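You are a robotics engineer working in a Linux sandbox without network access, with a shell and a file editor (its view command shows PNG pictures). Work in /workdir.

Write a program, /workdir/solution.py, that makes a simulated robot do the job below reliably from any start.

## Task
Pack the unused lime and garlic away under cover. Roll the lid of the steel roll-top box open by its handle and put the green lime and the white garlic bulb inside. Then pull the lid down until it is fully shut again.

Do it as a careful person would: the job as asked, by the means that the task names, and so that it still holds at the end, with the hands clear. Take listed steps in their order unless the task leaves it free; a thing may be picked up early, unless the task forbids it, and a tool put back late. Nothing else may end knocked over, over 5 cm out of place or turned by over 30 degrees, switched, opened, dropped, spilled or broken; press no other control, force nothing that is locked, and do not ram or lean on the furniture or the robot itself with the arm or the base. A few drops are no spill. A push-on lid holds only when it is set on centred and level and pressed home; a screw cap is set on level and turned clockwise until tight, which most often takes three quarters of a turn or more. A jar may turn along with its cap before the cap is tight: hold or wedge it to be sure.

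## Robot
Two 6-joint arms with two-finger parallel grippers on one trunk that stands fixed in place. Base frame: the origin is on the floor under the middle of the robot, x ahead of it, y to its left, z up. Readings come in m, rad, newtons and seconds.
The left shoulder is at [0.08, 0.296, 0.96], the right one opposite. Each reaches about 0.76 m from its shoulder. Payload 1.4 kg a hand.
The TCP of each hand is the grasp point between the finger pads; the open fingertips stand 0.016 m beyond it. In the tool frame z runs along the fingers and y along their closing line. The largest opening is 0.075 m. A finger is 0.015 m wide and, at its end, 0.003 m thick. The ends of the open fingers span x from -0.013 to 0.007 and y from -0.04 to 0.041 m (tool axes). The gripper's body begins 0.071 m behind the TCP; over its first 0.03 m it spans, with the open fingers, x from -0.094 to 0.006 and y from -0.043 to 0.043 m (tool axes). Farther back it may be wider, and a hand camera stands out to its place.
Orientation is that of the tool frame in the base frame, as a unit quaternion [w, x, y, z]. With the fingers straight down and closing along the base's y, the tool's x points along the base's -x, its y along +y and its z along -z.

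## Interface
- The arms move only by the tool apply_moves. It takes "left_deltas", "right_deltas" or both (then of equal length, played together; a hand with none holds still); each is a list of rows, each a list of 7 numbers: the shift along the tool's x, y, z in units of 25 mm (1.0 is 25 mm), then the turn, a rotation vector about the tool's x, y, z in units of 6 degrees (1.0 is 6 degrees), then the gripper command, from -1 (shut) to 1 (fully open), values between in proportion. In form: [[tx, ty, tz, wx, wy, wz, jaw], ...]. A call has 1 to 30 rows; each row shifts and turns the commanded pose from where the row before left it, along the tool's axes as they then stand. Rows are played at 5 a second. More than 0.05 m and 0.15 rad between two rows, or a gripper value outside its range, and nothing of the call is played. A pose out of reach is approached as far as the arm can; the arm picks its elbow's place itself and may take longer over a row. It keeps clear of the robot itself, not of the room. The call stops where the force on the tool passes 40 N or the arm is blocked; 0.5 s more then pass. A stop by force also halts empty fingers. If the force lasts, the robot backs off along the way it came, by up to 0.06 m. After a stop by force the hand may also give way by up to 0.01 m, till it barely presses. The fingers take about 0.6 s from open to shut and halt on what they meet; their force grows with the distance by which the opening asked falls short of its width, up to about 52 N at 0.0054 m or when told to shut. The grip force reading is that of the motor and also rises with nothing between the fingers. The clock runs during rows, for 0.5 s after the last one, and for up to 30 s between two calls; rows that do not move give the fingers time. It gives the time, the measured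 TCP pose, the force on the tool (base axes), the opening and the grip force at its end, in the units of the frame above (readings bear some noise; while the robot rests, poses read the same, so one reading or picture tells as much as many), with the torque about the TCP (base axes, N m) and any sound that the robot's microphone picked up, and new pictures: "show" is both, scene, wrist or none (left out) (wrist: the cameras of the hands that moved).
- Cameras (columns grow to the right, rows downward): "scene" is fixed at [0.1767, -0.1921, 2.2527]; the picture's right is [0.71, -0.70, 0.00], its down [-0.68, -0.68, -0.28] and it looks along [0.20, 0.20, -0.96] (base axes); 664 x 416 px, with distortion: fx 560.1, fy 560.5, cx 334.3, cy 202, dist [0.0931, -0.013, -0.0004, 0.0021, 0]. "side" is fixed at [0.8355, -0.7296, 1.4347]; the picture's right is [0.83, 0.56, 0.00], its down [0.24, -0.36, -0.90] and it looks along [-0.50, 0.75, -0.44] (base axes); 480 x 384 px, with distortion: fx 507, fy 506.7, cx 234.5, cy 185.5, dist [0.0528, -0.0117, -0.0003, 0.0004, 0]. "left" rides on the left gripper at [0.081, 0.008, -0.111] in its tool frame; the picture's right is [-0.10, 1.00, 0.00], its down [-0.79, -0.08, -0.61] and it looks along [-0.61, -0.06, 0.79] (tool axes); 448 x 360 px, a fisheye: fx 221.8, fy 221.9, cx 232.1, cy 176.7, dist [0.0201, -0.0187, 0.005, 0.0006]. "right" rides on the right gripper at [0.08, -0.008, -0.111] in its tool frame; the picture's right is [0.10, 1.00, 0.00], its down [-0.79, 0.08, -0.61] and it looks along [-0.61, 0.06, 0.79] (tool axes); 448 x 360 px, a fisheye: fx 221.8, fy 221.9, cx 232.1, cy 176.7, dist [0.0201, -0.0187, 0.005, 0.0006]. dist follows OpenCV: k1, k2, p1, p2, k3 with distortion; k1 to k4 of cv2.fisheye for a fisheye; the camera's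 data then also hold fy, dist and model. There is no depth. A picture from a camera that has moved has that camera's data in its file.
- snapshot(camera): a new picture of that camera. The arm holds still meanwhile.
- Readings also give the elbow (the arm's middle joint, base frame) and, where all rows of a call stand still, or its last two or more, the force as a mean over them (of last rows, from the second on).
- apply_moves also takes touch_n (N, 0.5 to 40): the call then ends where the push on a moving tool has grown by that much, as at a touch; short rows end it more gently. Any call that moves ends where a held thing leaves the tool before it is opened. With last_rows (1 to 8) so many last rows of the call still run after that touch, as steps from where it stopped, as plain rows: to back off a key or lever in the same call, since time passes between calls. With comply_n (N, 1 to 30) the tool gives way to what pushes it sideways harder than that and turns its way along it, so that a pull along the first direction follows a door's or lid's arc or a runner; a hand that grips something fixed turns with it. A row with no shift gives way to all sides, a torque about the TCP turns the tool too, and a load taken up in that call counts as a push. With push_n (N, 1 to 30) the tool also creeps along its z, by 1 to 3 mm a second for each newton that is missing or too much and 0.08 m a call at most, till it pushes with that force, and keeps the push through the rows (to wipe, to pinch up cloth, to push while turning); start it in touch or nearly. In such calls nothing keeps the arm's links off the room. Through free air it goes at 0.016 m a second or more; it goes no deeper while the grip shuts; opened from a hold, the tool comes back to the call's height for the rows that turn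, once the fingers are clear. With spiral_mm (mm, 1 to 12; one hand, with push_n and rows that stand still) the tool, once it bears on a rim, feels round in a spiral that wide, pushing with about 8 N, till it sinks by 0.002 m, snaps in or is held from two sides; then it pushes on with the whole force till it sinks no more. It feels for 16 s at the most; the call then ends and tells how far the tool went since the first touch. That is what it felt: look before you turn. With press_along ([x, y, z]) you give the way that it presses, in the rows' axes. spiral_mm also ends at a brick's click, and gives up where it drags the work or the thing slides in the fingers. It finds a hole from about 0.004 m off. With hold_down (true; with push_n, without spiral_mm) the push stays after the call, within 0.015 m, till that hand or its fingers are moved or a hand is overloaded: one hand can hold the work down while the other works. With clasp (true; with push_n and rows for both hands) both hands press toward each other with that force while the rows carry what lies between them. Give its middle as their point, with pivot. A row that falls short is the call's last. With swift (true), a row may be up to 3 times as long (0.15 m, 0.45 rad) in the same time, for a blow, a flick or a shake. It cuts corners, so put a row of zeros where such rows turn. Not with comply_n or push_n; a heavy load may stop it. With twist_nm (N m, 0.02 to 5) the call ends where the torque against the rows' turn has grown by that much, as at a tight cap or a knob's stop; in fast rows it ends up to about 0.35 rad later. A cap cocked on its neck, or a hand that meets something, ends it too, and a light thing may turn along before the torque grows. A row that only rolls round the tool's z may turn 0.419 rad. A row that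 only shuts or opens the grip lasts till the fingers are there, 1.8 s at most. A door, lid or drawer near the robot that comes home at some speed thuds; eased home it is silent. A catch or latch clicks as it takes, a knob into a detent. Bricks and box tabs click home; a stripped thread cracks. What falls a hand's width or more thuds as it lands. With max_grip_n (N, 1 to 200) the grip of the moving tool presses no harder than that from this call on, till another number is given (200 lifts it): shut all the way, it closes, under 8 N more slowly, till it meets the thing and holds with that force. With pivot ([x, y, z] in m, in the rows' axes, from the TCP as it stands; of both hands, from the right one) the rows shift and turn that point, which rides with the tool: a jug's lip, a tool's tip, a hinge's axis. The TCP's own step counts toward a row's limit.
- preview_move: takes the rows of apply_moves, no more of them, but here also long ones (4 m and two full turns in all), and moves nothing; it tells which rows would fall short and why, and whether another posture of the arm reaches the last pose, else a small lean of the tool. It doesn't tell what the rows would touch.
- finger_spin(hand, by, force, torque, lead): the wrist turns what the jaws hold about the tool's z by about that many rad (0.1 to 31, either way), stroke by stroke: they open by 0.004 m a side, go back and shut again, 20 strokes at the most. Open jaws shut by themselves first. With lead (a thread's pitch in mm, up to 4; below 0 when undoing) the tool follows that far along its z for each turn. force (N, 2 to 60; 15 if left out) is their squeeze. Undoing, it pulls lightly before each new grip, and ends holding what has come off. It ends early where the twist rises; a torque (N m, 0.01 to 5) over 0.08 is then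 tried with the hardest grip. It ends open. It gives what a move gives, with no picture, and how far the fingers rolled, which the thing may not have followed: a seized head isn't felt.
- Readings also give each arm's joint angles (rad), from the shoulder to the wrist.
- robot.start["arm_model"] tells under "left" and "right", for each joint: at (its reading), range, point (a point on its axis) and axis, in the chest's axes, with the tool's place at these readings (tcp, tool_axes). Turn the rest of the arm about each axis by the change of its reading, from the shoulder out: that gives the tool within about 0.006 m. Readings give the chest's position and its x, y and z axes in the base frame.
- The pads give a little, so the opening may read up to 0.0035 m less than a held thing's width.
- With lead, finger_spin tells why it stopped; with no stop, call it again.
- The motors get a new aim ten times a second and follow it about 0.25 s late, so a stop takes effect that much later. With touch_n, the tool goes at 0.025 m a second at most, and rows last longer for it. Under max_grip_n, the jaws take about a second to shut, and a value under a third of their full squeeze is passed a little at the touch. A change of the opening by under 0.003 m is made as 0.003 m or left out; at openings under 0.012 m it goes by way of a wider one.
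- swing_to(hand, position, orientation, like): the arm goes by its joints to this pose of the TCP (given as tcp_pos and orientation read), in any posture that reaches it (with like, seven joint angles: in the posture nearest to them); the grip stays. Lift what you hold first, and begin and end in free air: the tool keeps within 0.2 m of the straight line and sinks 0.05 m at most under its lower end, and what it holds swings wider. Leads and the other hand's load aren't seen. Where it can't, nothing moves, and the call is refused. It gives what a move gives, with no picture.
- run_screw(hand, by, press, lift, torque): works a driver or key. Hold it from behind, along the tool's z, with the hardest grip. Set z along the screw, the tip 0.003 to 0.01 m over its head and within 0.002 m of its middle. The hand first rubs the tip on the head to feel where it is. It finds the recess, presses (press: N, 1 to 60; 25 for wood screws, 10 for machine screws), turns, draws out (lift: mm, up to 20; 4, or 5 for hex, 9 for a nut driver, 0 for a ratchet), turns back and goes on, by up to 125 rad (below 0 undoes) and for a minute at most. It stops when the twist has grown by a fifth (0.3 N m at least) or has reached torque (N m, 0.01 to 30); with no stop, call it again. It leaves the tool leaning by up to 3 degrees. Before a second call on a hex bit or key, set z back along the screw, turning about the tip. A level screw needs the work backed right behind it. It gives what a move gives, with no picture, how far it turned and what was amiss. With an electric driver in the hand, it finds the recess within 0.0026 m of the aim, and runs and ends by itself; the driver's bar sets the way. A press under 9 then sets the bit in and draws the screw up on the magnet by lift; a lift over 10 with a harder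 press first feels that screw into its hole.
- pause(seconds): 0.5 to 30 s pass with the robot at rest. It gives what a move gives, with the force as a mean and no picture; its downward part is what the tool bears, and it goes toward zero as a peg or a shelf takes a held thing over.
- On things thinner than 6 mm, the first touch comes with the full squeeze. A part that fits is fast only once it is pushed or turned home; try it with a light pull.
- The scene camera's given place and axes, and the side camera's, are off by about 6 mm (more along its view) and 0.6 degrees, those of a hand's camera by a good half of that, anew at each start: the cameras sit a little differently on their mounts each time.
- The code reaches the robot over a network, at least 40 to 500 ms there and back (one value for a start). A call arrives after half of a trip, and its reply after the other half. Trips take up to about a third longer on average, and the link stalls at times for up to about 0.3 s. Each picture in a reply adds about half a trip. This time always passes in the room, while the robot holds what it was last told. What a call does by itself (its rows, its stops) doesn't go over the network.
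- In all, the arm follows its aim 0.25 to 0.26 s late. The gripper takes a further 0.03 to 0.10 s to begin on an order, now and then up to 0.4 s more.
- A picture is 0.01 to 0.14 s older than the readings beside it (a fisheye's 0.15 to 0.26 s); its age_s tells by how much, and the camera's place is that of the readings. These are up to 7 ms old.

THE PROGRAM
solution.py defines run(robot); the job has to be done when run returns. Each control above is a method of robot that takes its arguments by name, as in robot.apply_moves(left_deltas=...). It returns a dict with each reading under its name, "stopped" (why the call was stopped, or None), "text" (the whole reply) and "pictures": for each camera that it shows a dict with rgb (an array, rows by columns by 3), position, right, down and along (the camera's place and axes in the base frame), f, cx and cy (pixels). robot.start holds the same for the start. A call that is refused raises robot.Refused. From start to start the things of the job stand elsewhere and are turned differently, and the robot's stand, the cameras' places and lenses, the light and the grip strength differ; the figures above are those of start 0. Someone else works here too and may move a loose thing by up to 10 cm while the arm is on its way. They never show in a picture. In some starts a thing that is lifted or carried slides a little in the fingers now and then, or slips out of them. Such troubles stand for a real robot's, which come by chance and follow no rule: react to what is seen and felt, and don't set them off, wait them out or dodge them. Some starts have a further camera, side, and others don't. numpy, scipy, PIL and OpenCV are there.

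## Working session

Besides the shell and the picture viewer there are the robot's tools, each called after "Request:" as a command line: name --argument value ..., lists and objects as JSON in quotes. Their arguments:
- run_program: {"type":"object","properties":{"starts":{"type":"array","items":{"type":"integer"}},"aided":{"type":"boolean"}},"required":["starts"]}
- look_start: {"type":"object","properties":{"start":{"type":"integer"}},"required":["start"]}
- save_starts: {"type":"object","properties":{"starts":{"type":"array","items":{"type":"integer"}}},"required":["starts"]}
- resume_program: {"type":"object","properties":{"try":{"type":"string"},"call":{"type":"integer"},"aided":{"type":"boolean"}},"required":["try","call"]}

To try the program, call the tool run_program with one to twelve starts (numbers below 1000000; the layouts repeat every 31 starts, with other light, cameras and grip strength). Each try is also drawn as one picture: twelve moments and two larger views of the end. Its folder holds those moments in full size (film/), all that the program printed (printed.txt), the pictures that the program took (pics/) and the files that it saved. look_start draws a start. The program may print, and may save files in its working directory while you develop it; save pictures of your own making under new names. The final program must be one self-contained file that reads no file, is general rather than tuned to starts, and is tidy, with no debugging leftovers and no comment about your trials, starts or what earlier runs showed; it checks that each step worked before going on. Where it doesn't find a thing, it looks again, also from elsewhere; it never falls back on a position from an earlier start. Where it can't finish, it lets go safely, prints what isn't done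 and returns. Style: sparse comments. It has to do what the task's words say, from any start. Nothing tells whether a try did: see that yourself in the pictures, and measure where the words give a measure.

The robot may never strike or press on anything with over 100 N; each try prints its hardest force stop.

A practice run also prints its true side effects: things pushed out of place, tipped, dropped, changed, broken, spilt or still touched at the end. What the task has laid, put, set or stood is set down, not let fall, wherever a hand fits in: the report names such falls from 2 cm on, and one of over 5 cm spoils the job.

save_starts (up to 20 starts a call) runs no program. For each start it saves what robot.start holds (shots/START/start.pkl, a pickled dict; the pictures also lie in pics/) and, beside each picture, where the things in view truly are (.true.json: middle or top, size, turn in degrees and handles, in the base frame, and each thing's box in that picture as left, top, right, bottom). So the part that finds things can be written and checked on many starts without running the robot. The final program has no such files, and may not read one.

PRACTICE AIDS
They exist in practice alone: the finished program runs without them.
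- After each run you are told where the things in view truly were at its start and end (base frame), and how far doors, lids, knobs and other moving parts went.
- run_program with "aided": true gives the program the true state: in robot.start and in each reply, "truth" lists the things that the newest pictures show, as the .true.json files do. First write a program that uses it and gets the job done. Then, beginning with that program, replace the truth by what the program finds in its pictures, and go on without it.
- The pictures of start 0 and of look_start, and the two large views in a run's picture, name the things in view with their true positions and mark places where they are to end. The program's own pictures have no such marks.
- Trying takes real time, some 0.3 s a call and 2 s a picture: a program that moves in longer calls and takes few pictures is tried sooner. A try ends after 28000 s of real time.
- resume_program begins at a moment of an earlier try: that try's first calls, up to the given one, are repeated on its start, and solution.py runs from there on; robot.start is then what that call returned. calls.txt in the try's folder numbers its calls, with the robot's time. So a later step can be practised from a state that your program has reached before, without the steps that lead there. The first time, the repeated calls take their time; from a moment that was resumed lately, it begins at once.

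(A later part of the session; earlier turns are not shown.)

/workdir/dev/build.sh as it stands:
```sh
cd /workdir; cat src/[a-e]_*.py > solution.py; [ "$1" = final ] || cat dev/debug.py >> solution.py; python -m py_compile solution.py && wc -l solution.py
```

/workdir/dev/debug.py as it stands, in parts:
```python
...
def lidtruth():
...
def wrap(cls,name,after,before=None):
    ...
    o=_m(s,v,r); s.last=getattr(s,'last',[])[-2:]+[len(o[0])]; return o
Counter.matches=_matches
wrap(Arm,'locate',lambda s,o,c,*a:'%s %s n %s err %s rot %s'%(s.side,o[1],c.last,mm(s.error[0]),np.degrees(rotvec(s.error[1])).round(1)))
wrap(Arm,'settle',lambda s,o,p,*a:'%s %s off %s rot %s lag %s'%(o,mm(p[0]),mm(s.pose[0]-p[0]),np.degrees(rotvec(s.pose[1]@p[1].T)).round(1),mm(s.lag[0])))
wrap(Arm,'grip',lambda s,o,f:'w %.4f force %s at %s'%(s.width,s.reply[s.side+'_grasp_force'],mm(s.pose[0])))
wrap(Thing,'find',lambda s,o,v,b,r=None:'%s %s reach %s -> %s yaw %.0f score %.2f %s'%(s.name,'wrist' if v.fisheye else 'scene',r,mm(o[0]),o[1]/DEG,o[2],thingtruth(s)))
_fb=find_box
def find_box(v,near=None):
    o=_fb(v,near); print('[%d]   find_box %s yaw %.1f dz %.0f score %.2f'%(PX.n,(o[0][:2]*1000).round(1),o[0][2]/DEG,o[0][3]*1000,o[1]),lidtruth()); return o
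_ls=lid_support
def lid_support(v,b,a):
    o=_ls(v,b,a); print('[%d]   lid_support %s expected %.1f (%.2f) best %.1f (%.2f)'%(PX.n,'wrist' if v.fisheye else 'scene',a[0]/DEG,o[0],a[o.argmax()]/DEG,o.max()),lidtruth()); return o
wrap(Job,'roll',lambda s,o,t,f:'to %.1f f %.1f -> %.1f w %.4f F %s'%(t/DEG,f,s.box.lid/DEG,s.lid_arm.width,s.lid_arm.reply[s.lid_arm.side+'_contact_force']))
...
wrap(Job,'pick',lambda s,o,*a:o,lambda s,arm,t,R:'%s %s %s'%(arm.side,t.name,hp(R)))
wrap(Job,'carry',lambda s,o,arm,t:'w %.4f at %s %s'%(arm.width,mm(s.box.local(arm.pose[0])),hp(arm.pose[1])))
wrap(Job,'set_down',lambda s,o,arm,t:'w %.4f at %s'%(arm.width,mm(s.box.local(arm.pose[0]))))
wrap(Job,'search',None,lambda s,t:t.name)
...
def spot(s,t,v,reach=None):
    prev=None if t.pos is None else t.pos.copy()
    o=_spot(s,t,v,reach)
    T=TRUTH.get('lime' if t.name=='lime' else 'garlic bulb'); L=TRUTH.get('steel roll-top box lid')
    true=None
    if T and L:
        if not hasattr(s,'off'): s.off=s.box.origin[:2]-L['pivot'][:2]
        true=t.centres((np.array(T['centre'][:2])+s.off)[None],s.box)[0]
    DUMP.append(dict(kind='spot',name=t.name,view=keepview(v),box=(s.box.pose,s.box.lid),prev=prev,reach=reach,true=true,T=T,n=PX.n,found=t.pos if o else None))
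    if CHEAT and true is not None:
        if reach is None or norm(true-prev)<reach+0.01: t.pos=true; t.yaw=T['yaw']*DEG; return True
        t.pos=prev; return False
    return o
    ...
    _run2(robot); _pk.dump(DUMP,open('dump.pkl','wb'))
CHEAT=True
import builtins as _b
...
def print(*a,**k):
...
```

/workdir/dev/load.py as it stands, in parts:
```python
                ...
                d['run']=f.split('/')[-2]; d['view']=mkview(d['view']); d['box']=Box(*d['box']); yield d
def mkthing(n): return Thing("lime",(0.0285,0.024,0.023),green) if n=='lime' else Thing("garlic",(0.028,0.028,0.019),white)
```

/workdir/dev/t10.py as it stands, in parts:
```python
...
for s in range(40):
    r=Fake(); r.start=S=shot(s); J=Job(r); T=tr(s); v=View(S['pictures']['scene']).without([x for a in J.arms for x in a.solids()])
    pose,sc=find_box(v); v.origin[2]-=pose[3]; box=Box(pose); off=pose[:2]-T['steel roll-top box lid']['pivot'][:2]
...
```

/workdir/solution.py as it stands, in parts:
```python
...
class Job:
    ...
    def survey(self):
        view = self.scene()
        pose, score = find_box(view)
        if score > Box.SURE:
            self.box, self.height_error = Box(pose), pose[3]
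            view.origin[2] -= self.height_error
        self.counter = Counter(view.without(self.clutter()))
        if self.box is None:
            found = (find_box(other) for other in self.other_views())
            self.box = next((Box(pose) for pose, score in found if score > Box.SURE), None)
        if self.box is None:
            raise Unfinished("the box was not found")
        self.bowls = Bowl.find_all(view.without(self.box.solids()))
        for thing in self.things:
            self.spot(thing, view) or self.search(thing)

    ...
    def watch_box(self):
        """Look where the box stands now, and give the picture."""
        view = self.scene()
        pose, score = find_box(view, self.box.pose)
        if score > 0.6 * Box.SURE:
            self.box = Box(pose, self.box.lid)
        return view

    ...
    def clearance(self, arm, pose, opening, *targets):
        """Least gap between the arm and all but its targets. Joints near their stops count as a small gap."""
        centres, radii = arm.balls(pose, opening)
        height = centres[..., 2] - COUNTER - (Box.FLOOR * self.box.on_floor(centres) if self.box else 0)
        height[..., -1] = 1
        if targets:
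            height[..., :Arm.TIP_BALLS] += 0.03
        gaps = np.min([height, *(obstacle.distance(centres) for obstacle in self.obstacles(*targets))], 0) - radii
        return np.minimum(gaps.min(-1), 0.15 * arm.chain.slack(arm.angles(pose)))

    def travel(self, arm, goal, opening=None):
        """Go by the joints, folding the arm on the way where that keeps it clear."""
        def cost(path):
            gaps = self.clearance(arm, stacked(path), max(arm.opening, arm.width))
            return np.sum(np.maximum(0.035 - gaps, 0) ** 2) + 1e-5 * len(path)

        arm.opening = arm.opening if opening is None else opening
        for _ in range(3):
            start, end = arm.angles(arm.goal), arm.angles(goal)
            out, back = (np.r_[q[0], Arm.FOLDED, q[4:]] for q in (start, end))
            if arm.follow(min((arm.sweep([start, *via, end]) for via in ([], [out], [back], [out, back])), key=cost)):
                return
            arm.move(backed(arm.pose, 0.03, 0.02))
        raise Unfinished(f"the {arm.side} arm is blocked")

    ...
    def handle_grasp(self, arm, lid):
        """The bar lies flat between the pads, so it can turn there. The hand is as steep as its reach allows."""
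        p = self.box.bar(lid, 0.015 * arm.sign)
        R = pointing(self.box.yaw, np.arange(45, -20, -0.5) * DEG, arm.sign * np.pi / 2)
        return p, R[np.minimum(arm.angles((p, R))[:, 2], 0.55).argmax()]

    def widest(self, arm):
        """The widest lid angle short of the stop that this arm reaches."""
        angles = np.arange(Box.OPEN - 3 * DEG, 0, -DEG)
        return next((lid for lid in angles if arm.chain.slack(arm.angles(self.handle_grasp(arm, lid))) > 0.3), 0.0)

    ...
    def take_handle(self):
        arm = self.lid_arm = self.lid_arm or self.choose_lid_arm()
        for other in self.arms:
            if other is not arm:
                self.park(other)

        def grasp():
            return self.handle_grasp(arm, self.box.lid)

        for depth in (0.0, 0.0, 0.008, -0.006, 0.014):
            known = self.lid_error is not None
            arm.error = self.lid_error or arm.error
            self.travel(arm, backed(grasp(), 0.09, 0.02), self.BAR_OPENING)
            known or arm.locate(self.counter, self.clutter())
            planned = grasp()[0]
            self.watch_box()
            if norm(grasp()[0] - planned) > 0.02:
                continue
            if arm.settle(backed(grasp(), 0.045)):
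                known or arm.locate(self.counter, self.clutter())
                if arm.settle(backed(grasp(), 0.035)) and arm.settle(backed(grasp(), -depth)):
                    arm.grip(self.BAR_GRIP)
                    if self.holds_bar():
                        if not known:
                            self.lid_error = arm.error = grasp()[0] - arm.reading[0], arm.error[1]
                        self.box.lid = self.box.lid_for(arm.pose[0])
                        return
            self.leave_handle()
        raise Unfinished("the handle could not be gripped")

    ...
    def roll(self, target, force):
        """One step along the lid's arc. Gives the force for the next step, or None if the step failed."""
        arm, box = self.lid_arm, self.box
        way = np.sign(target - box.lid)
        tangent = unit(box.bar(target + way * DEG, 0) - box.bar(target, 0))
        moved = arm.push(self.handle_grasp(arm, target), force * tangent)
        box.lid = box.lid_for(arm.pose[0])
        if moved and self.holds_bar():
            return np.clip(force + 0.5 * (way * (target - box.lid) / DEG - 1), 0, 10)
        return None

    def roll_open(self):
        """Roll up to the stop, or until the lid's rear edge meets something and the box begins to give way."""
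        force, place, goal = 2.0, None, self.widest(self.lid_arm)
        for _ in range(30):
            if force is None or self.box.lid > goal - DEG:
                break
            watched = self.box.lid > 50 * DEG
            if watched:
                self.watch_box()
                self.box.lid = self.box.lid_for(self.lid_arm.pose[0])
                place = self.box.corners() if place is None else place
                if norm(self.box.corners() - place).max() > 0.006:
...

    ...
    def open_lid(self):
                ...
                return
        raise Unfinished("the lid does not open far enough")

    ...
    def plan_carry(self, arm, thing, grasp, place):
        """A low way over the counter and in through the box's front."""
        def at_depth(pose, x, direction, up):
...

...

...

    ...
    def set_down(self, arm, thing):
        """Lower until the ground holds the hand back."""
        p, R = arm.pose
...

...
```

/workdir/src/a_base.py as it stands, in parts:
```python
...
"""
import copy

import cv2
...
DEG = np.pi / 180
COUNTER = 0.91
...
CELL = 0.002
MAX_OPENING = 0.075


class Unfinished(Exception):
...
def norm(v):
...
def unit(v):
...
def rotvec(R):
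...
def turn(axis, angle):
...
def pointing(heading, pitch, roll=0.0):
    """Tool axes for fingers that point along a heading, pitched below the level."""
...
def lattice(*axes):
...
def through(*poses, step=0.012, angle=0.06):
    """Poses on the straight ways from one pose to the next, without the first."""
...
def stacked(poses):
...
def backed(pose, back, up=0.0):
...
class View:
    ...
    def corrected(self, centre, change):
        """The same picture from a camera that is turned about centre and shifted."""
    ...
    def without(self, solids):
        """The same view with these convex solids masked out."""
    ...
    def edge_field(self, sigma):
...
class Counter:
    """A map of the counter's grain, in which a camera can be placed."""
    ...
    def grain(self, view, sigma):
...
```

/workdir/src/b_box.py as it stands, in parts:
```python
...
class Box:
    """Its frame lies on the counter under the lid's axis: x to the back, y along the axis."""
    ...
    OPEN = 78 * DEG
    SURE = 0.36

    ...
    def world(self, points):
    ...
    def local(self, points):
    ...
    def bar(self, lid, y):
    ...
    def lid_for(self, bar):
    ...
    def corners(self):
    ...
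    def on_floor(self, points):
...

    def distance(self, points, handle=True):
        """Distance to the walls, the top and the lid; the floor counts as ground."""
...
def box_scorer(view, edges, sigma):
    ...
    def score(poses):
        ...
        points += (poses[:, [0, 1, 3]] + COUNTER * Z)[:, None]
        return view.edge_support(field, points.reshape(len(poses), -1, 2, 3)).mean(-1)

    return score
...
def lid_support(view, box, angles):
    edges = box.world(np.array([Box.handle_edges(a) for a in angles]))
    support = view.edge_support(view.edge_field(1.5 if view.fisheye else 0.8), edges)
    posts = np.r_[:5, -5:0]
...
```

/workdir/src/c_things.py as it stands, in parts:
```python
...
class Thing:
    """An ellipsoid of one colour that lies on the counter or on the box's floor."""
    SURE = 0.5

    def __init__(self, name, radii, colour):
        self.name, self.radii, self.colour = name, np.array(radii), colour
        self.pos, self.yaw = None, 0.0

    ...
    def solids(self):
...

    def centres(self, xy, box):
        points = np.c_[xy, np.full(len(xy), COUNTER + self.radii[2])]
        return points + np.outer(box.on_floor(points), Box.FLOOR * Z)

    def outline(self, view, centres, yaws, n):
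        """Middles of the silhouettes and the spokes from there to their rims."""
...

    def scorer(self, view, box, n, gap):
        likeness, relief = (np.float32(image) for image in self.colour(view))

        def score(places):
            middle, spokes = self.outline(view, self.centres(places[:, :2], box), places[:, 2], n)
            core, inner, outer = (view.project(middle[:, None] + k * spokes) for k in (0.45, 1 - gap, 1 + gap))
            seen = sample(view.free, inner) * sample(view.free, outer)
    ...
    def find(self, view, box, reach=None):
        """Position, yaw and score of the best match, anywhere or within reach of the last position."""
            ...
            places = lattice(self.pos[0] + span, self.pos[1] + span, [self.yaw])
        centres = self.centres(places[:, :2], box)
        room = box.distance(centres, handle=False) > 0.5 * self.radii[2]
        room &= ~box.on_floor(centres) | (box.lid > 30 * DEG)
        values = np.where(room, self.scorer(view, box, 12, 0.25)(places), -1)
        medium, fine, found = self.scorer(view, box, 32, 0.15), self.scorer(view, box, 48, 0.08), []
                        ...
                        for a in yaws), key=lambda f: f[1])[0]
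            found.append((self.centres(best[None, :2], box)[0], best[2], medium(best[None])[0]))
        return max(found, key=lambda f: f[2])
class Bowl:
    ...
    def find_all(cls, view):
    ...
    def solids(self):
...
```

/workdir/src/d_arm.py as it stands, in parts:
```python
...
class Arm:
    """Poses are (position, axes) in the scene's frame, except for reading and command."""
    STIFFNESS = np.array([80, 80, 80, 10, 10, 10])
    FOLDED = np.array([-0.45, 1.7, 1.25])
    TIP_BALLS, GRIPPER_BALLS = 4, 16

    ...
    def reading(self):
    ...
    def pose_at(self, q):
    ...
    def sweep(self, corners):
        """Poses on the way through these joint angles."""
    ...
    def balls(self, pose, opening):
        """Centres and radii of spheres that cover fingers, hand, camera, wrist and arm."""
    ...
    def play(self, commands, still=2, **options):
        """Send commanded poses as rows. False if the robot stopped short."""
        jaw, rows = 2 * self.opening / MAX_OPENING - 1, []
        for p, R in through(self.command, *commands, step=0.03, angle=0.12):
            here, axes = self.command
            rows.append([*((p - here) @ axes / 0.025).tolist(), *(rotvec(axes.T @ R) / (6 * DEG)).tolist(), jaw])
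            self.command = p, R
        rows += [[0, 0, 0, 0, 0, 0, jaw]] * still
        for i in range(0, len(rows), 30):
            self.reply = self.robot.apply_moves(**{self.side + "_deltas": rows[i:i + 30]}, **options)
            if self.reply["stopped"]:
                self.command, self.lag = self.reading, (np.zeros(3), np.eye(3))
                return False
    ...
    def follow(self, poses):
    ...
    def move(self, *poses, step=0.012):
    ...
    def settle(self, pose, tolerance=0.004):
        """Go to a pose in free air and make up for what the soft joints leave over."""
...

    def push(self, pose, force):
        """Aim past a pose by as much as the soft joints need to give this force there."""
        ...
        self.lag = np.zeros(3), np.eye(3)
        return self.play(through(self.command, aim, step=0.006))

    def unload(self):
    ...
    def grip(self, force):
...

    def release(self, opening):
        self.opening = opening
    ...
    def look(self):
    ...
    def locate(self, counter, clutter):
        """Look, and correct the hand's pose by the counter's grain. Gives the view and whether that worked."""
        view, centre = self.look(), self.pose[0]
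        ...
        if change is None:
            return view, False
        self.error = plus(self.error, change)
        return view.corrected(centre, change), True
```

```bash
cd /workdir && cp -r src src_bak1 && python - <<'E'
import re
def sub(f, a, b, n=1):
    s=open(f).read(); assert s.count(a)>=1, (f,a); 
    if n==1: assert s.count(a)==1,(f,a,s.count(a))
    open(f,'w').write(s.replace(a,b))
A,B,C,D,E=['src/'+x for x in ('a_base.py','b_box.py','c_things.py','d_arm.py','e_job.py')]
sub(A,'import copy\n','import contextlib\nimport copy\n')
sub(A,'MAX_OPENING = 0.075\n','MAX_OPENING = 0.075\nGRIP_HEIGHT = 0.022\n')
sub(B,'SURE = 0.36','SURE = 0.3')
sub(B,'''    def distance(self, points, handle=True):''','''    def grip_points(self, points):
        """Where things that lie at these places are gripped, on the counter or on the floor."""
        return points * (1, 1, 0) + np.multiply.outer(COUNTER + GRIP_HEIGHT + self.FLOOR * self.on_floor(points), Z)

    def distance(self, points, handle=True):''')
sub(B,'view.edge_field(1.5 if view.fisheye else 0.8)','view.edge_field(4.0 if view.fisheye else 0.8)')
sub(C,'''    SURE = 0.5

    def __init__(self, name, radii, colour):
        self.name, self.radii, self.colour = name, np.array(radii), colour
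''','''
    def __init__(self, name, radii, colour, sure):
        self.name, self.radii, self.colour, self.sure = name, np.array(radii), colour, sure
''')
sub(C,'''    def centres(self, xy, box):
        points = np.c_[xy, np.full(len(xy), COUNTER + self.radii[2])]
        return points + np.outer(box.on_floor(points), Box.FLOOR * Z)

''','')
sub(C,'''            middle, spokes = self.outline(view, self.centres(places[:, :2], box), places[:, 2], n)
''','''            centres = box.grip_points(places) + (self.radii[2] - GRIP_HEIGHT) * Z
            middle, spokes = self.outline(view, centres, places[:, 2], n)
''')
sub(C,'''        def score(places):
''','''        def score(places):
''')
sub(C,'''    def scorer(self, view, box, n, gap):
''','''    def scorer(self, view, box, n, gap):
        """Scores places given as x, y and yaw."""
''')
sub(C,'''        centres = self.centres(places[:, :2], box)
        room = box.distance(centres, handle=False) > 0.5 * self.radii[2]
        room &= ~box.on_floor(centres) | (box.lid > 30 * DEG)
''','''        room = box.distance(box.grip_points(places), handle=False) > 0.5 * self.radii[2]
        room &= ~box.on_floor(places) | (box.lid > 30 * DEG)
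''')
sub(C,'self.centres(best[None, :2], box)[0]','box.grip_points(best)')
sub(D,'''        jaw, rows = 2 * self.opening / MAX_OPENING - 1, []
        for p, R in through(self.command, *commands, step=0.03, angle=0.12):
            here, axes = self.command
            rows.append([*((p - here) @ axes / 0.025).tolist(), *(rotvec(axes.T @ R) / (6 * DEG)).tolist(), jaw])
            self.command = p, R
        rows += [[0, 0, 0, 0, 0, 0, jaw]] * still
        for i in range(0, len(rows), 30):
            self.reply = self.robot.apply_moves(**{self.side + "_deltas": rows[i:i + 30]}, **options)
            if self.reply["stopped"]:
''','''        path = [self.command, *through(self.command, *commands, step=0.03, angle=0.12)]
        path += path[-1:] * still
        jaw = 2 * self.opening / MAX_OPENING - 1
        rows = [np.r_[(goal - p) @ R / 0.025, rotvec(R.T @ axes) / (6 * DEG), jaw].round(7).tolist()
                for (p, R), (goal, axes) in zip(path, path[1:])]
        for i in range(0, len(rows), 30):
            self.reply = self.robot.apply_moves(**{self.side + "_deltas": rows[i:i + 30]}, **options)
            self.command = path[min(i + 30, len(rows))]
            if self.reply["stopped"]:
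''')
sub(D,'''    def push(self, pose, force):''','''    def push(self, pose, force, step):''')
sub(D,'through(self.command, aim, step=0.006)','through(self.command, aim, step=step)')
sub(D,'''    def release(self, opening):''','''    def holds(self, least, most):
        return self.opening == 0 and least < self.width < most

    def release(self, opening):''')
E
cat > src/e_job.py <<'E'

# The job

class Job:
    BAR_WIDTHS, BAR_OPENING, BAR_GRIP = (0.004, 0.014), 0.036, 30
    THING_WIDTHS, THING_GRIP = (0.03, 0.068), 15
    LIFT, DOORSTEP, DEEP_ENOUGH = 0.028, -0.225, -0.125
    OPEN_ENOUGH, SHUT = 56 * DEG, 1 * DEG

    def __init__(self, robot):
        self.robot = robot
        self.arms = [Arm(robot, "left"), Arm(robot, "right")]
        self.things = [Thing("lime", (0.0285, 0.024, 0.023), green, 0.42),
                       Thing("garlic", (0.028, 0.028, 0.019), white, 0.6)]
        self.box, self.counter, self.bowls, self.height_error = None, None, [], 0.0
        self.lid_arm = self.lid_error = None
        self.misses = []

    # Looking

    def obstacles(self, *ignored):
        found = [self.box, *self.bowls, *(thing for thing in self.things if thing.pos is not None)]
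        return [obstacle for obstacle in found if obstacle is not None and obstacle not in ignored]

    def clutter(self):
        return [solid for obstacle in self.obstacles() for solid in obstacle.solids()]

    def scene(self):
        view = View(self.robot.snapshot(camera="scene")["pictures"]["scene"])
        view.origin[2] -= self.height_error
        return view.without([solid for arm in self.arms for solid in arm.solids()])

    def other_views(self):
        """New pictures of the counter, first from the scene camera and then from the hands."""
        yield self.scene()
        for heading in (-0.45, 0.15):
            for arm in self.arms:
                self.travel(arm, arm.pose_at(np.r_[heading * arm.sign, Arm.LOOKOUT, 0, 0]))
                view = arm.locate(self.counter, self.clutter())
                self.park(arm)
                yield view

    def survey(self):
        view = self.scene()
        pose, score = find_box(view)
        if score > Box.SURE:
            self.box, self.height_error = Box(pose), pose[3]
            view.origin[2] -= self.height_error
        self.counter = Counter(view.without(self.clutter()))
        if self.box is None:
            found = (find_box(other) for other in self.other_views())
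            self.box = next((Box(pose) for pose, score in found if score > Box.SURE), None)
        if self.box is None:
            raise Unfinished("the box was not found")
        self.watch_things(view)

    def watch_box(self):
        """Look where the box stands now, and give the picture."""
        view = self.scene()
        pose, score = find_box(view, self.box.pose)
        if score > 0.7 * Box.SURE:
            self.box = Box(pose, self.box.lid)
        return view

    def watch_lid(self, view):
        """Correct the lid's angle where the picture clearly shows the handle elsewhere."""
        span, slack, margin = (12, 2, 0.08) if view.fisheye else (90, 4, 0.25)
        angles = np.arange(0, Box.OPEN, DEG)
        off = np.abs(angles - np.clip(self.box.lid, 0, Box.OPEN)) / DEG
        support = np.where(off < span, lid_support(view, self.box, angles), -1)
        if support.max() > support[off < slack].max() + margin:
            self.box.lid = angles[support.argmax()]

    def spot(self, thing, view, reach=None):
        """Look for a thing within reach of where it was, or anywhere, which takes a better match."""
        if reach and thing.pos is None:
            return False
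        pos, yaw, score = thing.find(view, self.box, reach)
        found = score > thing.sure + (0 if reach else 0.12)
        if found:
            thing.pos, thing.yaw = pos, yaw
        return found

    def watch_things(self, scene, close_up=None):
        self.bowls = Bowl.find_all(scene.without(self.box.solids())) or self.bowls
        for thing in self.things:
            seen = close_up is not None and self.spot(thing, close_up, 0.05)
            if not (self.spot(thing, scene) or self.spot(thing, scene, 0.02) or seen):
                self.search(thing)

    def search(self, thing):
        """A thing that was deep in the box and shows nowhere else is still in there."""
        found = any(self.spot(thing, view) for view in self.other_views())
        if not found and not self.is_packed(thing):
            thing.pos = None

    # Moving through free air

    def clearance(self, arm, pose, opening, *targets):
        """Least gap between the arm and all but its targets. Joints near their stops count as a small gap."""
        centres, radii = arm.balls(pose, opening)
        height = centres[..., 2] - COUNTER - (Box.FLOOR * self.box.on_floor(centres) if self.box else 0)
        height[..., -1] = 1
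        if targets:
            height[..., :Arm.TIP_BALLS] += 0.03
        gaps = np.min([height, *(obstacle.distance(centres) for obstacle in self.obstacles(*targets))], 0) - radii
        return np.minimum(gaps.min(-1), 0.15 * arm.chain.slack(arm.angles(pose)))

    def travel(self, arm, goal, opening=None):
        """Go by the joints, folding the arm on the way where that keeps it clear."""
        def cost(path):
            gaps = self.clearance(arm, stacked(path), max(arm.opening, arm.width))
            return np.sum(np.maximum(0.035 - gaps, 0) ** 2) + 1e-5 * len(path)

        arm.opening = arm.opening if opening is None else opening
        for _ in range(3):
            start, end = arm.angles(arm.goal), arm.angles(goal)
            out, back = (np.r_[q[0], Arm.FOLDED, q[4:]] for q in (start, end))
            if arm.follow(min((arm.sweep([start, *via, end]) for via in ([], [out], [back], [out, back])), key=cost)):
                return
            arm.move(backed(arm.pose, 0.03, 0.02))
        raise Unfinished(f"the {arm.side} arm is blocked")

    def park(self, arm):
        if norm(arm.goal[0] - arm.rest[0]) > 0.03:
            self.travel(arm, arm.rest)

    def raise_hands(self):
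        for arm in self.arms:
            p, R = arm.pose
            for z in np.arange(COUNTER + 0.12, p[2] + 0.01, -0.01):
                lifted = np.r_[p[:2], z], R
                if arm.chain.slack(arm.angles(lifted)) > 0.05:
                    arm.move(lifted, step=0.025)
                    break
            arm.follow(arm.sweep([arm.angles(arm.goal), arm.angles(arm.rest)]))

    # The lid

    def handle_grasp(self, arm, lid):
        """The bar lies flat between the pads, so it can turn there. The hand is as steep as its reach allows."""
        p = self.box.bar(lid, 0.015 * arm.sign)
        R = pointing(self.box.yaw, np.arange(45, -20, -0.5) * DEG, arm.sign * np.pi / 2)
        return p, R[np.minimum(arm.angles((p, R))[:, 2], 0.55).argmax()]

    def widest(self, arm):
        """The widest lid angle short of the stop that this arm reaches."""
        angles = np.arange(Box.OPEN - 3 * DEG, 0, -DEG)
        return next((lid for lid in angles if arm.chain.slack(arm.angles(self.handle_grasp(arm, lid))) > 0.3), 0.0)

    def choose_lid_arm(self):
        def merit(arm):
            widest = self.widest(arm)
            arc = [self.handle_grasp(arm, lid) for lid in np.linspace(0, widest, 5)]
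            gap = self.clearance(arm, stacked(arc + [backed(arc[0], 0.05)]), self.BAR_OPENING, self.box).min()
            return min(gap, 0.015) + 0.1 * widest - 0.05 * norm(arc[0][0] - arm.chain.base)

        return max(self.arms, key=merit)

    def reach_handle(self, depth, by_sight):
        """Bring the open fingers round the bar. False if the box has moved meanwhile or the way is blocked."""
        arm, planned = self.lid_arm, self.handle_grasp(self.lid_arm, self.box.lid)
        self.travel(arm, backed(planned, 0.09, 0.02), self.BAR_OPENING)
        if by_sight:
            arm.locate(self.counter, self.clutter())
        self.watch_box()
        grasp = self.handle_grasp(arm, self.box.lid)
        if norm(grasp[0] - planned[0]) > 0.02 or not arm.settle(backed(grasp, 0.045)):
            return False
        if by_sight:
            arm.locate(self.counter, self.clutter())
        return arm.settle(backed(grasp, 0.035)) and arm.settle(backed(grasp, -depth))

    def take_handle(self):
        """The first grip on the bar fixes the hand's error, so that the hand then reads the lid's angle."""
        for attempt, depth in enumerate((0.0, 0.0, 0.0, 0.008, -0.006, 0.014)):
            if self.lid_error is None:
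                self.lid_arm = self.choose_lid_arm()
            arm = self.lid_arm
            arm.error = self.lid_error or arm.error
            if self.reach_handle(depth, self.lid_error is None or attempt > 1):
                arm.grip(self.BAR_GRIP)
            if arm.holds(*self.BAR_WIDTHS):
                if self.lid_error is None:
                    self.lid_error = self.handle_grasp(arm, self.box.lid)[0] - arm.reading[0], arm.error[1]
                arm.error = self.lid_error
                self.box.lid = self.box.lid_for(arm.pose[0])
                return
            self.leave_handle()
            self.park(arm)
            self.watch_lid(self.watch_box())
        raise Unfinished("the handle could not be gripped")

    def leave_handle(self):
        arm = self.lid_arm
        arm.unload()
        arm.release(self.BAR_OPENING)
        arm.move(backed(arm.pose, 0.05), backed(arm.pose, 0.09, 0.02))

    def roll(self, target, force):
        """One step along the lid's arc. Gives the force for the next step, or None if the step failed."""
        arm, box = self.lid_arm, self.box
        way = np.sign(target - box.lid)
        tangent = unit(box.bar(target + way * DEG, 0) - box.bar(target, 0))
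        moved = arm.push(self.handle_grasp(arm, target), force * tangent, 0.0015 if target < 3 * DEG else 0.006)
        if not arm.holds(*self.BAR_WIDTHS):
            return None
        box.lid = box.lid_for(arm.pose[0])
        return np.clip(force + 0.5 * (way * (target - box.lid) / DEG - 1), 0, 12) if moved else None

    def roll_open(self):
        """Roll up to the stop, or until the lid's rear edge meets something and the box begins to give way."""
        arm, force, place, goal = self.lid_arm, 2.0, None, self.widest(self.lid_arm)
        for _ in range(30):
            if force is None or self.box.lid > goal - DEG:
                break
            watched = self.box.lid > 50 * DEG
            if watched:
                self.watch_box()
                self.box.lid = self.box.lid_for(arm.pose[0])
                place = self.box.corners() if place is None else place
                if norm(self.box.corners() - place).max() > 0.006:
                    break
            force = self.roll(min(self.box.lid + (3 if watched else 6) * DEG, goal), force)
        if arm.holds(*self.BAR_WIDTHS):
            arm.unload()
            self.watch_box()
            self.box.lid = self.box.lid_for(arm.pose[0])

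    def roll_shut(self):
        """Roll down until a growing push no longer moves the lid."""
        force, stalls = 2.0, 0
        for _ in range(50):
            before = self.box.lid
            force = self.roll(before - np.clip(before / 3, 2.5 * DEG, 6 * DEG), force)
            stalls = stalls + 1 if self.box.lid > before - 0.25 * DEG else 0
            if force is None or stalls == 4:
                break

    def open_lid(self):
        for _ in range(3):
            if self.box.lid < self.OPEN_ENOUGH:
                self.take_handle()
                self.roll_open()
                self.leave_handle()
                self.park(self.lid_arm)
                self.watch_lid(self.watch_box())
        if self.box.lid < self.OPEN_ENOUGH:
            raise Unfinished("the lid does not open far enough")

    def shut_lid(self):
        for _ in range(2):
            if self.box.lid > self.SHUT:
                self.take_handle()
                self.roll_shut()
                self.leave_handle()
                self.watch_box()
                self.watch_lid(self.lid_arm.locate(self.counter, self.clutter()))
                self.park(self.lid_arm)
                self.watch_lid(self.watch_box())

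    # The lime and the garlic

    def is_packed(self, thing):
        if thing.pos is None:
            return False
        return self.box.on_floor(thing.pos) and self.box.local(thing.pos)[0] > self.DEEP_ENOUGH

    def loose(self):
        return [thing for thing in self.things if thing.pos is not None and not self.is_packed(thing)]

    def misses_at(self, thing):
        return [(arm, axes) for pos, arm, axes in self.misses if norm(pos - thing.pos) < 0.015]

    def plan_place(self, arm, thing):
        x, y, heading, pitch = lattice(np.arange(-0.115, -0.069, 0.005), np.arange(-0.1, 0.11, 0.025),
                                       np.arange(-36, 37, 12) * DEG, np.arange(38, 47, 4) * DEG).T
        pose = self.box.grip_points(self.box.world(np.c_[x, y, 0 * x])), pointing(self.box.yaw + heading, pitch)
        gap = np.min([self.clearance(arm, backed(pose, *way), MAX_OPENING, thing)
                      for way in ((0, 0), (0, 0.005), (0.04, 0), (0.08, 0))], 0)
        side = np.sign(self.box.local(thing.pos)[1])
        cost = -np.minimum(gap, 0.018) + 0.35 * np.maximum(-0.08 - x, 0) + 0.04 * np.abs(y - 0.075 * side)
        cost += 0.003 * np.abs(arm.angles(pose)[:, 4]) - 0.005 * pitch
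        best = cost.argmin()
        return cost[best], (pose[0][best], pose[1][best])

    def plan_grasp(self, arm, thing):
        bearing = np.arctan2(*(thing.pos - arm.chain.base)[1::-1])
        heading, pitch = lattice(bearing + np.arange(-72, 73, 6) * DEG, np.array([40, 44, 48, 54, 62, 72]) * DEG).T
        pose = thing.grasp(pointing(heading, pitch))
        gap = np.min([self.clearance(arm, backed(pose, *way), MAX_OPENING, thing)
                      for way in ((0, 0), (0, self.LIFT), (0.04, 0), (0.075, 0.03))], 0)
        cost = -np.minimum(gap, 0.025) + 0.005 * np.abs(heading - bearing) + 0.02 * np.abs(pitch - 47 * DEG)
        cost += 1.2 * (thing.radii[0] - thing.radii[1]) * np.sin(heading - thing.yaw) ** 2
        for tried, axes in self.misses_at(thing):
            if tried is arm:
                cost += 0.003 + 0.004 * (pose[1][..., 2] @ axes[:, 2] > np.cos(12 * DEG))
        best = cost.argmin()
        return cost[best], pose[1][best]

    def plan_carry(self, arm, thing, grasp, place):
        """A low way over the counter and in through the box's front."""
        def at_depth(pose, x, direction, up):
            p = pose[0] + direction * (x - self.box.local(pose[0])[0]) / (direction @ self.box.axes[:, 0])
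            return p + up * Z, pose[1]

        def cost(way):
            path = stacked(through(*way))
            gaps = self.clearance(arm, path, 2 * thing.radii[1], thing)
            for obstacle in self.obstacles(thing):
                gaps = np.minimum(gaps, obstacle.distance(path[0]) - thing.radii[0])
            onto_floor = np.diff(self.box.on_floor(path[0])).any() and len(way) == 2
            return 0.02 - min(gaps.min(), 0.02) + 0.05 * np.maximum(0.02 - gaps, 0).sum() + 2e-5 * len(gaps) + onto_floor

        forward, inward = self.box.axes[:, 0], place[1][:, 2] * (1, 1, 0)
        start, end = backed(grasp, 0, self.LIFT), backed(place, 0, 0.008)
        inside, door = (at_depth(place, x, inward, self.LIFT - Box.FLOOR) for x in (-0.15, self.DOORSTEP))
        clear = at_depth(start, min(self.box.local(grasp[0])[0], self.DOORSTEP - 0.01), forward, 0)
        vias = [[], [door], [clear, door], [clear, (clear[0], door[1]), door]]
        vias += [[backed(start, 0, 0.06), backed(clear, 0, 0.06), backed(door, 0, 0.06), door]]
        ways = [[start, end]] + [[start, *via, inside, end] for via in vias]
        return min(((cost(way), way) for way in ways), key=lambda option: option[0])

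    def plan(self):
        """The thing to take next, the arm for it and the axes of the grasp."""
        options = []
        for thing in self.loose():
            for arm in self.arms:
                grasp_cost, axes = self.plan_grasp(arm, thing)
                place_cost, place = self.plan_place(arm, thing)
                carry_cost, _ = self.plan_carry(arm, thing, thing.grasp(axes), place)
                cost = grasp_cost + place_cost + carry_cost + 0.02 * norm(thing.pos - arm.chain.base)
                options.append((cost, thing, arm, axes))
        return min(options, key=lambda option: option[0])[1:]

    def pick(self, arm, thing, axes):
        """Close in and grip. After a miss by the hand's camera, go by the scene camera, and so in turn."""
        planned, by_hand = thing.pos, len(self.misses_at(thing)) % 2 == 0
        self.travel(arm, backed(thing.grasp(axes), 0.075, 0.03), MAX_OPENING)
        for way in ((0.075, 0.03), (0.052, 0.004)):
            if not arm.settle(backed(thing.grasp(axes), *way)):
                return False
            view = arm.locate(self.counter, self.clutter())
            if by_hand and not (self.spot(thing, view, 0.03) and norm(thing.pos - planned) < 0.015):
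                return False
        if arm.settle(backed(thing.grasp(axes), 0.04)) and arm.settle(thing.grasp(axes)):
            arm.grip(self.THING_GRIP)
        return arm.holds(*self.THING_WIDTHS)

    def carry(self, arm, thing):
        """Take the thing into the box. False if it slips out or the way is blocked."""
        _, place = self.plan_place(arm, thing)
        _, way = self.plan_carry(arm, thing, arm.pose, place)
        legs = [leg for leg in (way[:1], way[1:-2], way[-2:-1], way[-1:]) if leg]
        arrived = all(arm.move(*leg) and arm.settle(leg[-1]) and arm.holds(*self.THING_WIDTHS) for leg in legs)
        if not arrived:
            arm.play([], still=5)
        thing.pos = self.box.grip_points(arm.pose[0])
        return arrived

    def set_down(self, arm):
        """Lower until the ground holds the hand back."""
        rest = self.box.grip_points(arm.pose[0]), arm.pose[1]
        for depth in (0.014, 0.024, 0.034):
            if not arm.move(backed(rest, 0, -depth), step=0.005) or arm.pose[0][2] > arm.goal[0][2] + 0.008:
                break
        arm.unload()

    def let_go(self, arm):
        if arm.holds(*self.THING_WIDTHS):
            self.set_down(arm)
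        if arm.width > self.BAR_WIDTHS[0]:
            arm.release(MAX_OPENING)
        arm.move(backed(arm.goal, 0.06), backed(arm.goal, 0.09, 0.01))

    def pack(self):
        self.watch_things(self.watch_box())
        for _ in range(16):
            if not self.loose():
                return
            thing, arm, axes = self.plan()
            attempt = thing.pos, arm, axes
            if not (self.pick(arm, thing, axes) and self.carry(arm, thing)):
                self.misses.append(attempt)
            self.let_go(arm)
            close_up = arm.look()
            self.park(arm)
            self.watch_things(self.watch_box(), close_up)
        if self.loose():
            raise Unfinished(f"the {self.loose()[0].name} could not be put in")

    def work(self):
        """A lid that won't shut is opened once more, to clear what lies in its way."""
        self.raise_hands()
        self.survey()
        for _ in range(2):
            self.open_lid()
            self.pack()
            self.shut_lid()
            if self.box.lid < self.SHUT:
                return

    def stand_down(self):
        for arm in self.arms:
            with contextlib.suppress(Unfinished, self.robot.Refused):
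                if arm.holds(*self.BAR_WIDTHS) and arm is self.lid_arm:
                    self.leave_handle()
                elif arm.opening == 0:
                    self.let_go(arm)
                self.park(arm)

    def undone(self):
        left = [f"the {thing.name} " + ("was not found" if thing.pos is None else "is not in the box")
                for thing in self.things if not self.is_packed(thing)]
        if self.box is not None and self.box.lid > self.SHUT:
            left.append("the lid is not shut")
        return left


def run(robot):
    job = Job(robot)
    try:
        job.work()
    except (Unfinished, robot.Refused) as reason:
        print(f"Stopped: {reason}.")
        job.stand_down()
    left = job.undone()
    print(f"Not done: {'; '.join(left)}." if left else "The lime and the garlic are in the box and its lid is shut.")
E
python - <<'E'
def sub(f, a, b):
    s=open(f).read(); assert s.count(a)==1,(f,a,s.count(a))
    open(f,'w').write(s.replace(a,b))
D='/workdir/src/d_arm.py'
sub(D,'''    FOLDED = np.array([-0.45, 1.7, 1.25])
''','''    FOLDED, LOOKOUT = np.array([-0.45, 1.7, 1.25]), np.array([-0.3, 1.35, 1.55])
''')
sub(D,'''        """Look, and correct the hand's pose by the counter's grain. Gives the view and whether that worked."""''','''        """Look, correct the hand's pose by the counter's grain where that matches, and give the view."""''')
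sub(D,'            return view, False\n','            return view\n')
sub(D,'return view.corrected(centre, change), True','return view.corrected(centre, change)')
G='/workdir/dev/debug.py'
sub(G,"lambda s,o,c,*a:'%s %s n %s err %s rot %s'%(s.side,o[1],c.last,","lambda s,o,c,*a:'%s %s n %s err %s rot %s'%(s.side,c.ok,c.last,")
sub(G,"Counter.matches=_matches\n","Counter.matches=_matches\n_r=Counter.register\ndef _register(s,*a):\n    o=_r(s,*a); s.ok=o is not None; return o\nCounter.register=_register\n")
sub(G,"wrap(Job,'carry',lambda s,o,arm,t:'w %.4f at %s %s'%(arm.width,","wrap(Job,'carry',lambda s,o,arm,t:'%s w %.4f at %s %s'%(o,arm.width,")
sub(G,"wrap(Job,'set_down',lambda s,o,arm,t:","wrap(Job,'set_down',lambda s,o,arm:")
sub(G,"true=t.centres((np.array(T['centre'][:2])+s.off)[None],s.box)[0]","true=s.box.grip_points(np.r_[np.array(T['centre'][:2])+s.off,0])")
sub(G,"CHEAT=True","CHEAT=False")
sub(G,"(PX.n,'wrist' if v.fisheye else 'scene',a[0]/DEG,o[0],a[o.argmax()]/DEG,o.max())","(PX.n,'wrist' if v.fisheye else 'scene',b.lid/DEG,o[np.abs(a-b.lid).argmin()],a[o.argmax()]/DEG,o.max())")
sub(G,"lidtruth()); return o\nwrap(Job,'roll'","o[:13].round(2) if v.fisheye else '',lidtruth()); return o\nwrap(Job,'roll'")
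sub('/workdir/dev/load.py','''green) if n=='lime' else Thing("garlic",(0.028,0.028,0.019),white)''','''green,0.42) if n=='lime' else Thing("garlic",(0.028,0.028,0.019),white,0.6)''')
E
sh dev/build.sh && time python dev/t10.py | cut -c1-110
```

```text
1216 solution.py
 0 box 0.56 lime 0.97   -2    1 f0.00 garlic 0.99   -3   -2 f0.55 [[-1.0, -4.0]]
 1 box 0.52 lime 0.97   -1    1 f0.00 garlic 0.99    1   -1 f0.52 [[4.0, -1.0], [219.0, 820.0]]
 2 box 0.57 lime 0.97    3    2 f0.13 garlic 0.99   -0    2 f0.39 [[-1.0, 3.0]]
 3 box 0.57 lime 0.95   -3   -2 f0.18 garlic 0.99    1   -3 f0.42 [[5.0, -2.0]]
 4 box 0.42 lime 0.96   -3    0 f0.00 garlic 0.90    5   -0 f0.49 [[1.0, -2.0]]
 5 box 0.50 lime 0.97    4    4 f0.00 garlic 0.99    1    6 f0.59 [[-2.0, 3.0]]
 6 box 0.57 lime 0.96    2    6 f0.00 garlic 0.99   -2    6 f0.42 [[101.0, 911.0], [-4.0, 5.0]]
 7 box 0.50 lime 0.97   -6   -0 f0.00 garlic 0.99   -4   -1 f0.38 [[-1.0, -0.0]]
 8 box 0.49 lime 0.97    1    3 f0.00 garlic 0.99    1    3 f0.42 [[0.0, 4.0]]
 9 box 0.52 lime 0.98    4    7 f0.00 garlic 0.99   -4    7 f0.41 [[-4.0, 5.0]]
10 box 0.59 lime 0.97    1    2 f0.00 garlic 0.99   -1    2 f0.38 [[2.0, 2.0]]
11 box 0.58 lime 0.96   -2   -2 f0.01 garlic 0.99    2   -3 f0.44 [[5.0, -2.0]]
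12 box 0.50 lime 0.96    1    3 f0.00 garlic 0.99   -1    5 f0.47 [[-6.0, 3.0]]
13 box 0.45 lime 0.95    1    2 f0.00 garlic 0.99   -1    3 f0.56 [[1.0, 2.0], [211.0, 772.0]]
14 box 0.59 lime 0.97    1    1 f0.40 garlic 0.99    3   -1 f0.50 []
15 box 0.59 lime 0.98    1   -1 f0.00 garlic 0.99    1   -2 f0.44 [[3.0, -6.0]]
16 box 0.58 lime 0.97    1    1 f0.00 garlic 0.99    1   -1 f0.42 [[-1.0, 0.0]]
17 box 0.53 lime 0.97   -0    2 f0.00 garlic 1.00    1    1 f0.38 [[1.0, 4.0]]
18 box 0.49 lime 0.97   -1    3 f0.00 garlic 0.61   -3   -2 f0.42 [[-2.0, -3.0]]
19 box 0.54 lime 0.97   -1    3 f0.00 garlic 0.99   -1    2 f0.42 [[-1.0, 2.0]]
20 box 0.49 lime 0.96    1    1 f0.00 garlic 1.00    2    1 f0.36 [[3.0, -1.0]]
21 box 0.55 lime 0.98   -1    3 f0.00 garlic 0.99   -3    2 f0.53 [[-2.0, -2.0], [68.0, 854.0]]
22 box 0.50 lime 0.97   -3    2 f0.03 garlic 0.99    0   -1 f0.53 [[2.0, -2.0], [143.0, 849.0]]
23 box 0.56 lime 0.96    0    3 f0.00 garlic 0.94   -1    2 f0.45 [[-1.0, -1.0]]
24 box 0.40 lime 0.96   -2   -1 f0.00 garlic 0.99    1   -2 f0.46 [[-1.0, -3.0]]
25 box 0.50 lime 0.96    1    1 f0.00 garlic 0.98   -0    1 f0.50 [[1.0, -1.0], [81.0, 804.0], [256.0, 814.0]]
26 box 0.51 lime 0.97   -2    1 f0.00 garlic 0.99   -0   -3 f0.46 [[1.0, -2.0]]
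27 box 0.56 lime 0.96    1    2 f0.50 garlic 0.99   -0    2 f0.39 [[1.0, -1.0]]
28 box 0.53 lime 0.97    3    3 f0.00 garlic 1.00    2    5 f0.52 [[2.0, 3.0]]
29 box 0.55 lime 0.96   -0    1 f0.00 garlic 0.99   -1   -1 f0.37 [[-3.0, -4.0]]
30 box 0.54 lime 0.97   -1   -0 f0.00 garlic 0.99    2    1 f0.43 [[1.0, 3.0]]
31 box 0.55 lime 0.96    0    1 f0.00 garlic 0.99   -2    1 f0.57 [[-4.0, -0.0]]
32 box 0.56 lime 0.97    1    1 f0.00 garlic 0.96    0   -0 f0.51 [[4.0, -3.0]]
33 box 0.55 lime 0.97    1    3 f0.14 garlic 0.99   -1    1 f0.38 [[-4.0, -2.0]]
34 box 0.55 lime 0.95   -1    2 f0.00 garlic 0.99   -1    0 f0.49 [[-1.0, -1.0]]
35 box 0.52 lime 0.97   -0    2 f0.00 garlic 0.47  298  725 f0.47 [[0.0, 1.0], [275.0, 817.0]]
36 box 0.50 lime 0.97    3   -0 f0.00 garlic 0.99    2    2 f0.47 [[227.0, 790.0], [2.0, -0.0]]
37 box 0.47 lime 0.97    2    5 f0.00 garlic 0.99   -3    5 f0.61 [[-5.0, 0.0], [75.0, 870.0]]
38 box 0.50 lime 0.97    1    5 f0.00 garlic 0.99   -1    5 f0.42 [[-3.0, 6.0]]
39 box 0.54 lime 0.95    0    4 f0.00 garlic 0.98   -3    2 f0.36 []
real	1m27.547s
user	1m23.494s
sys	0m6.179s
```

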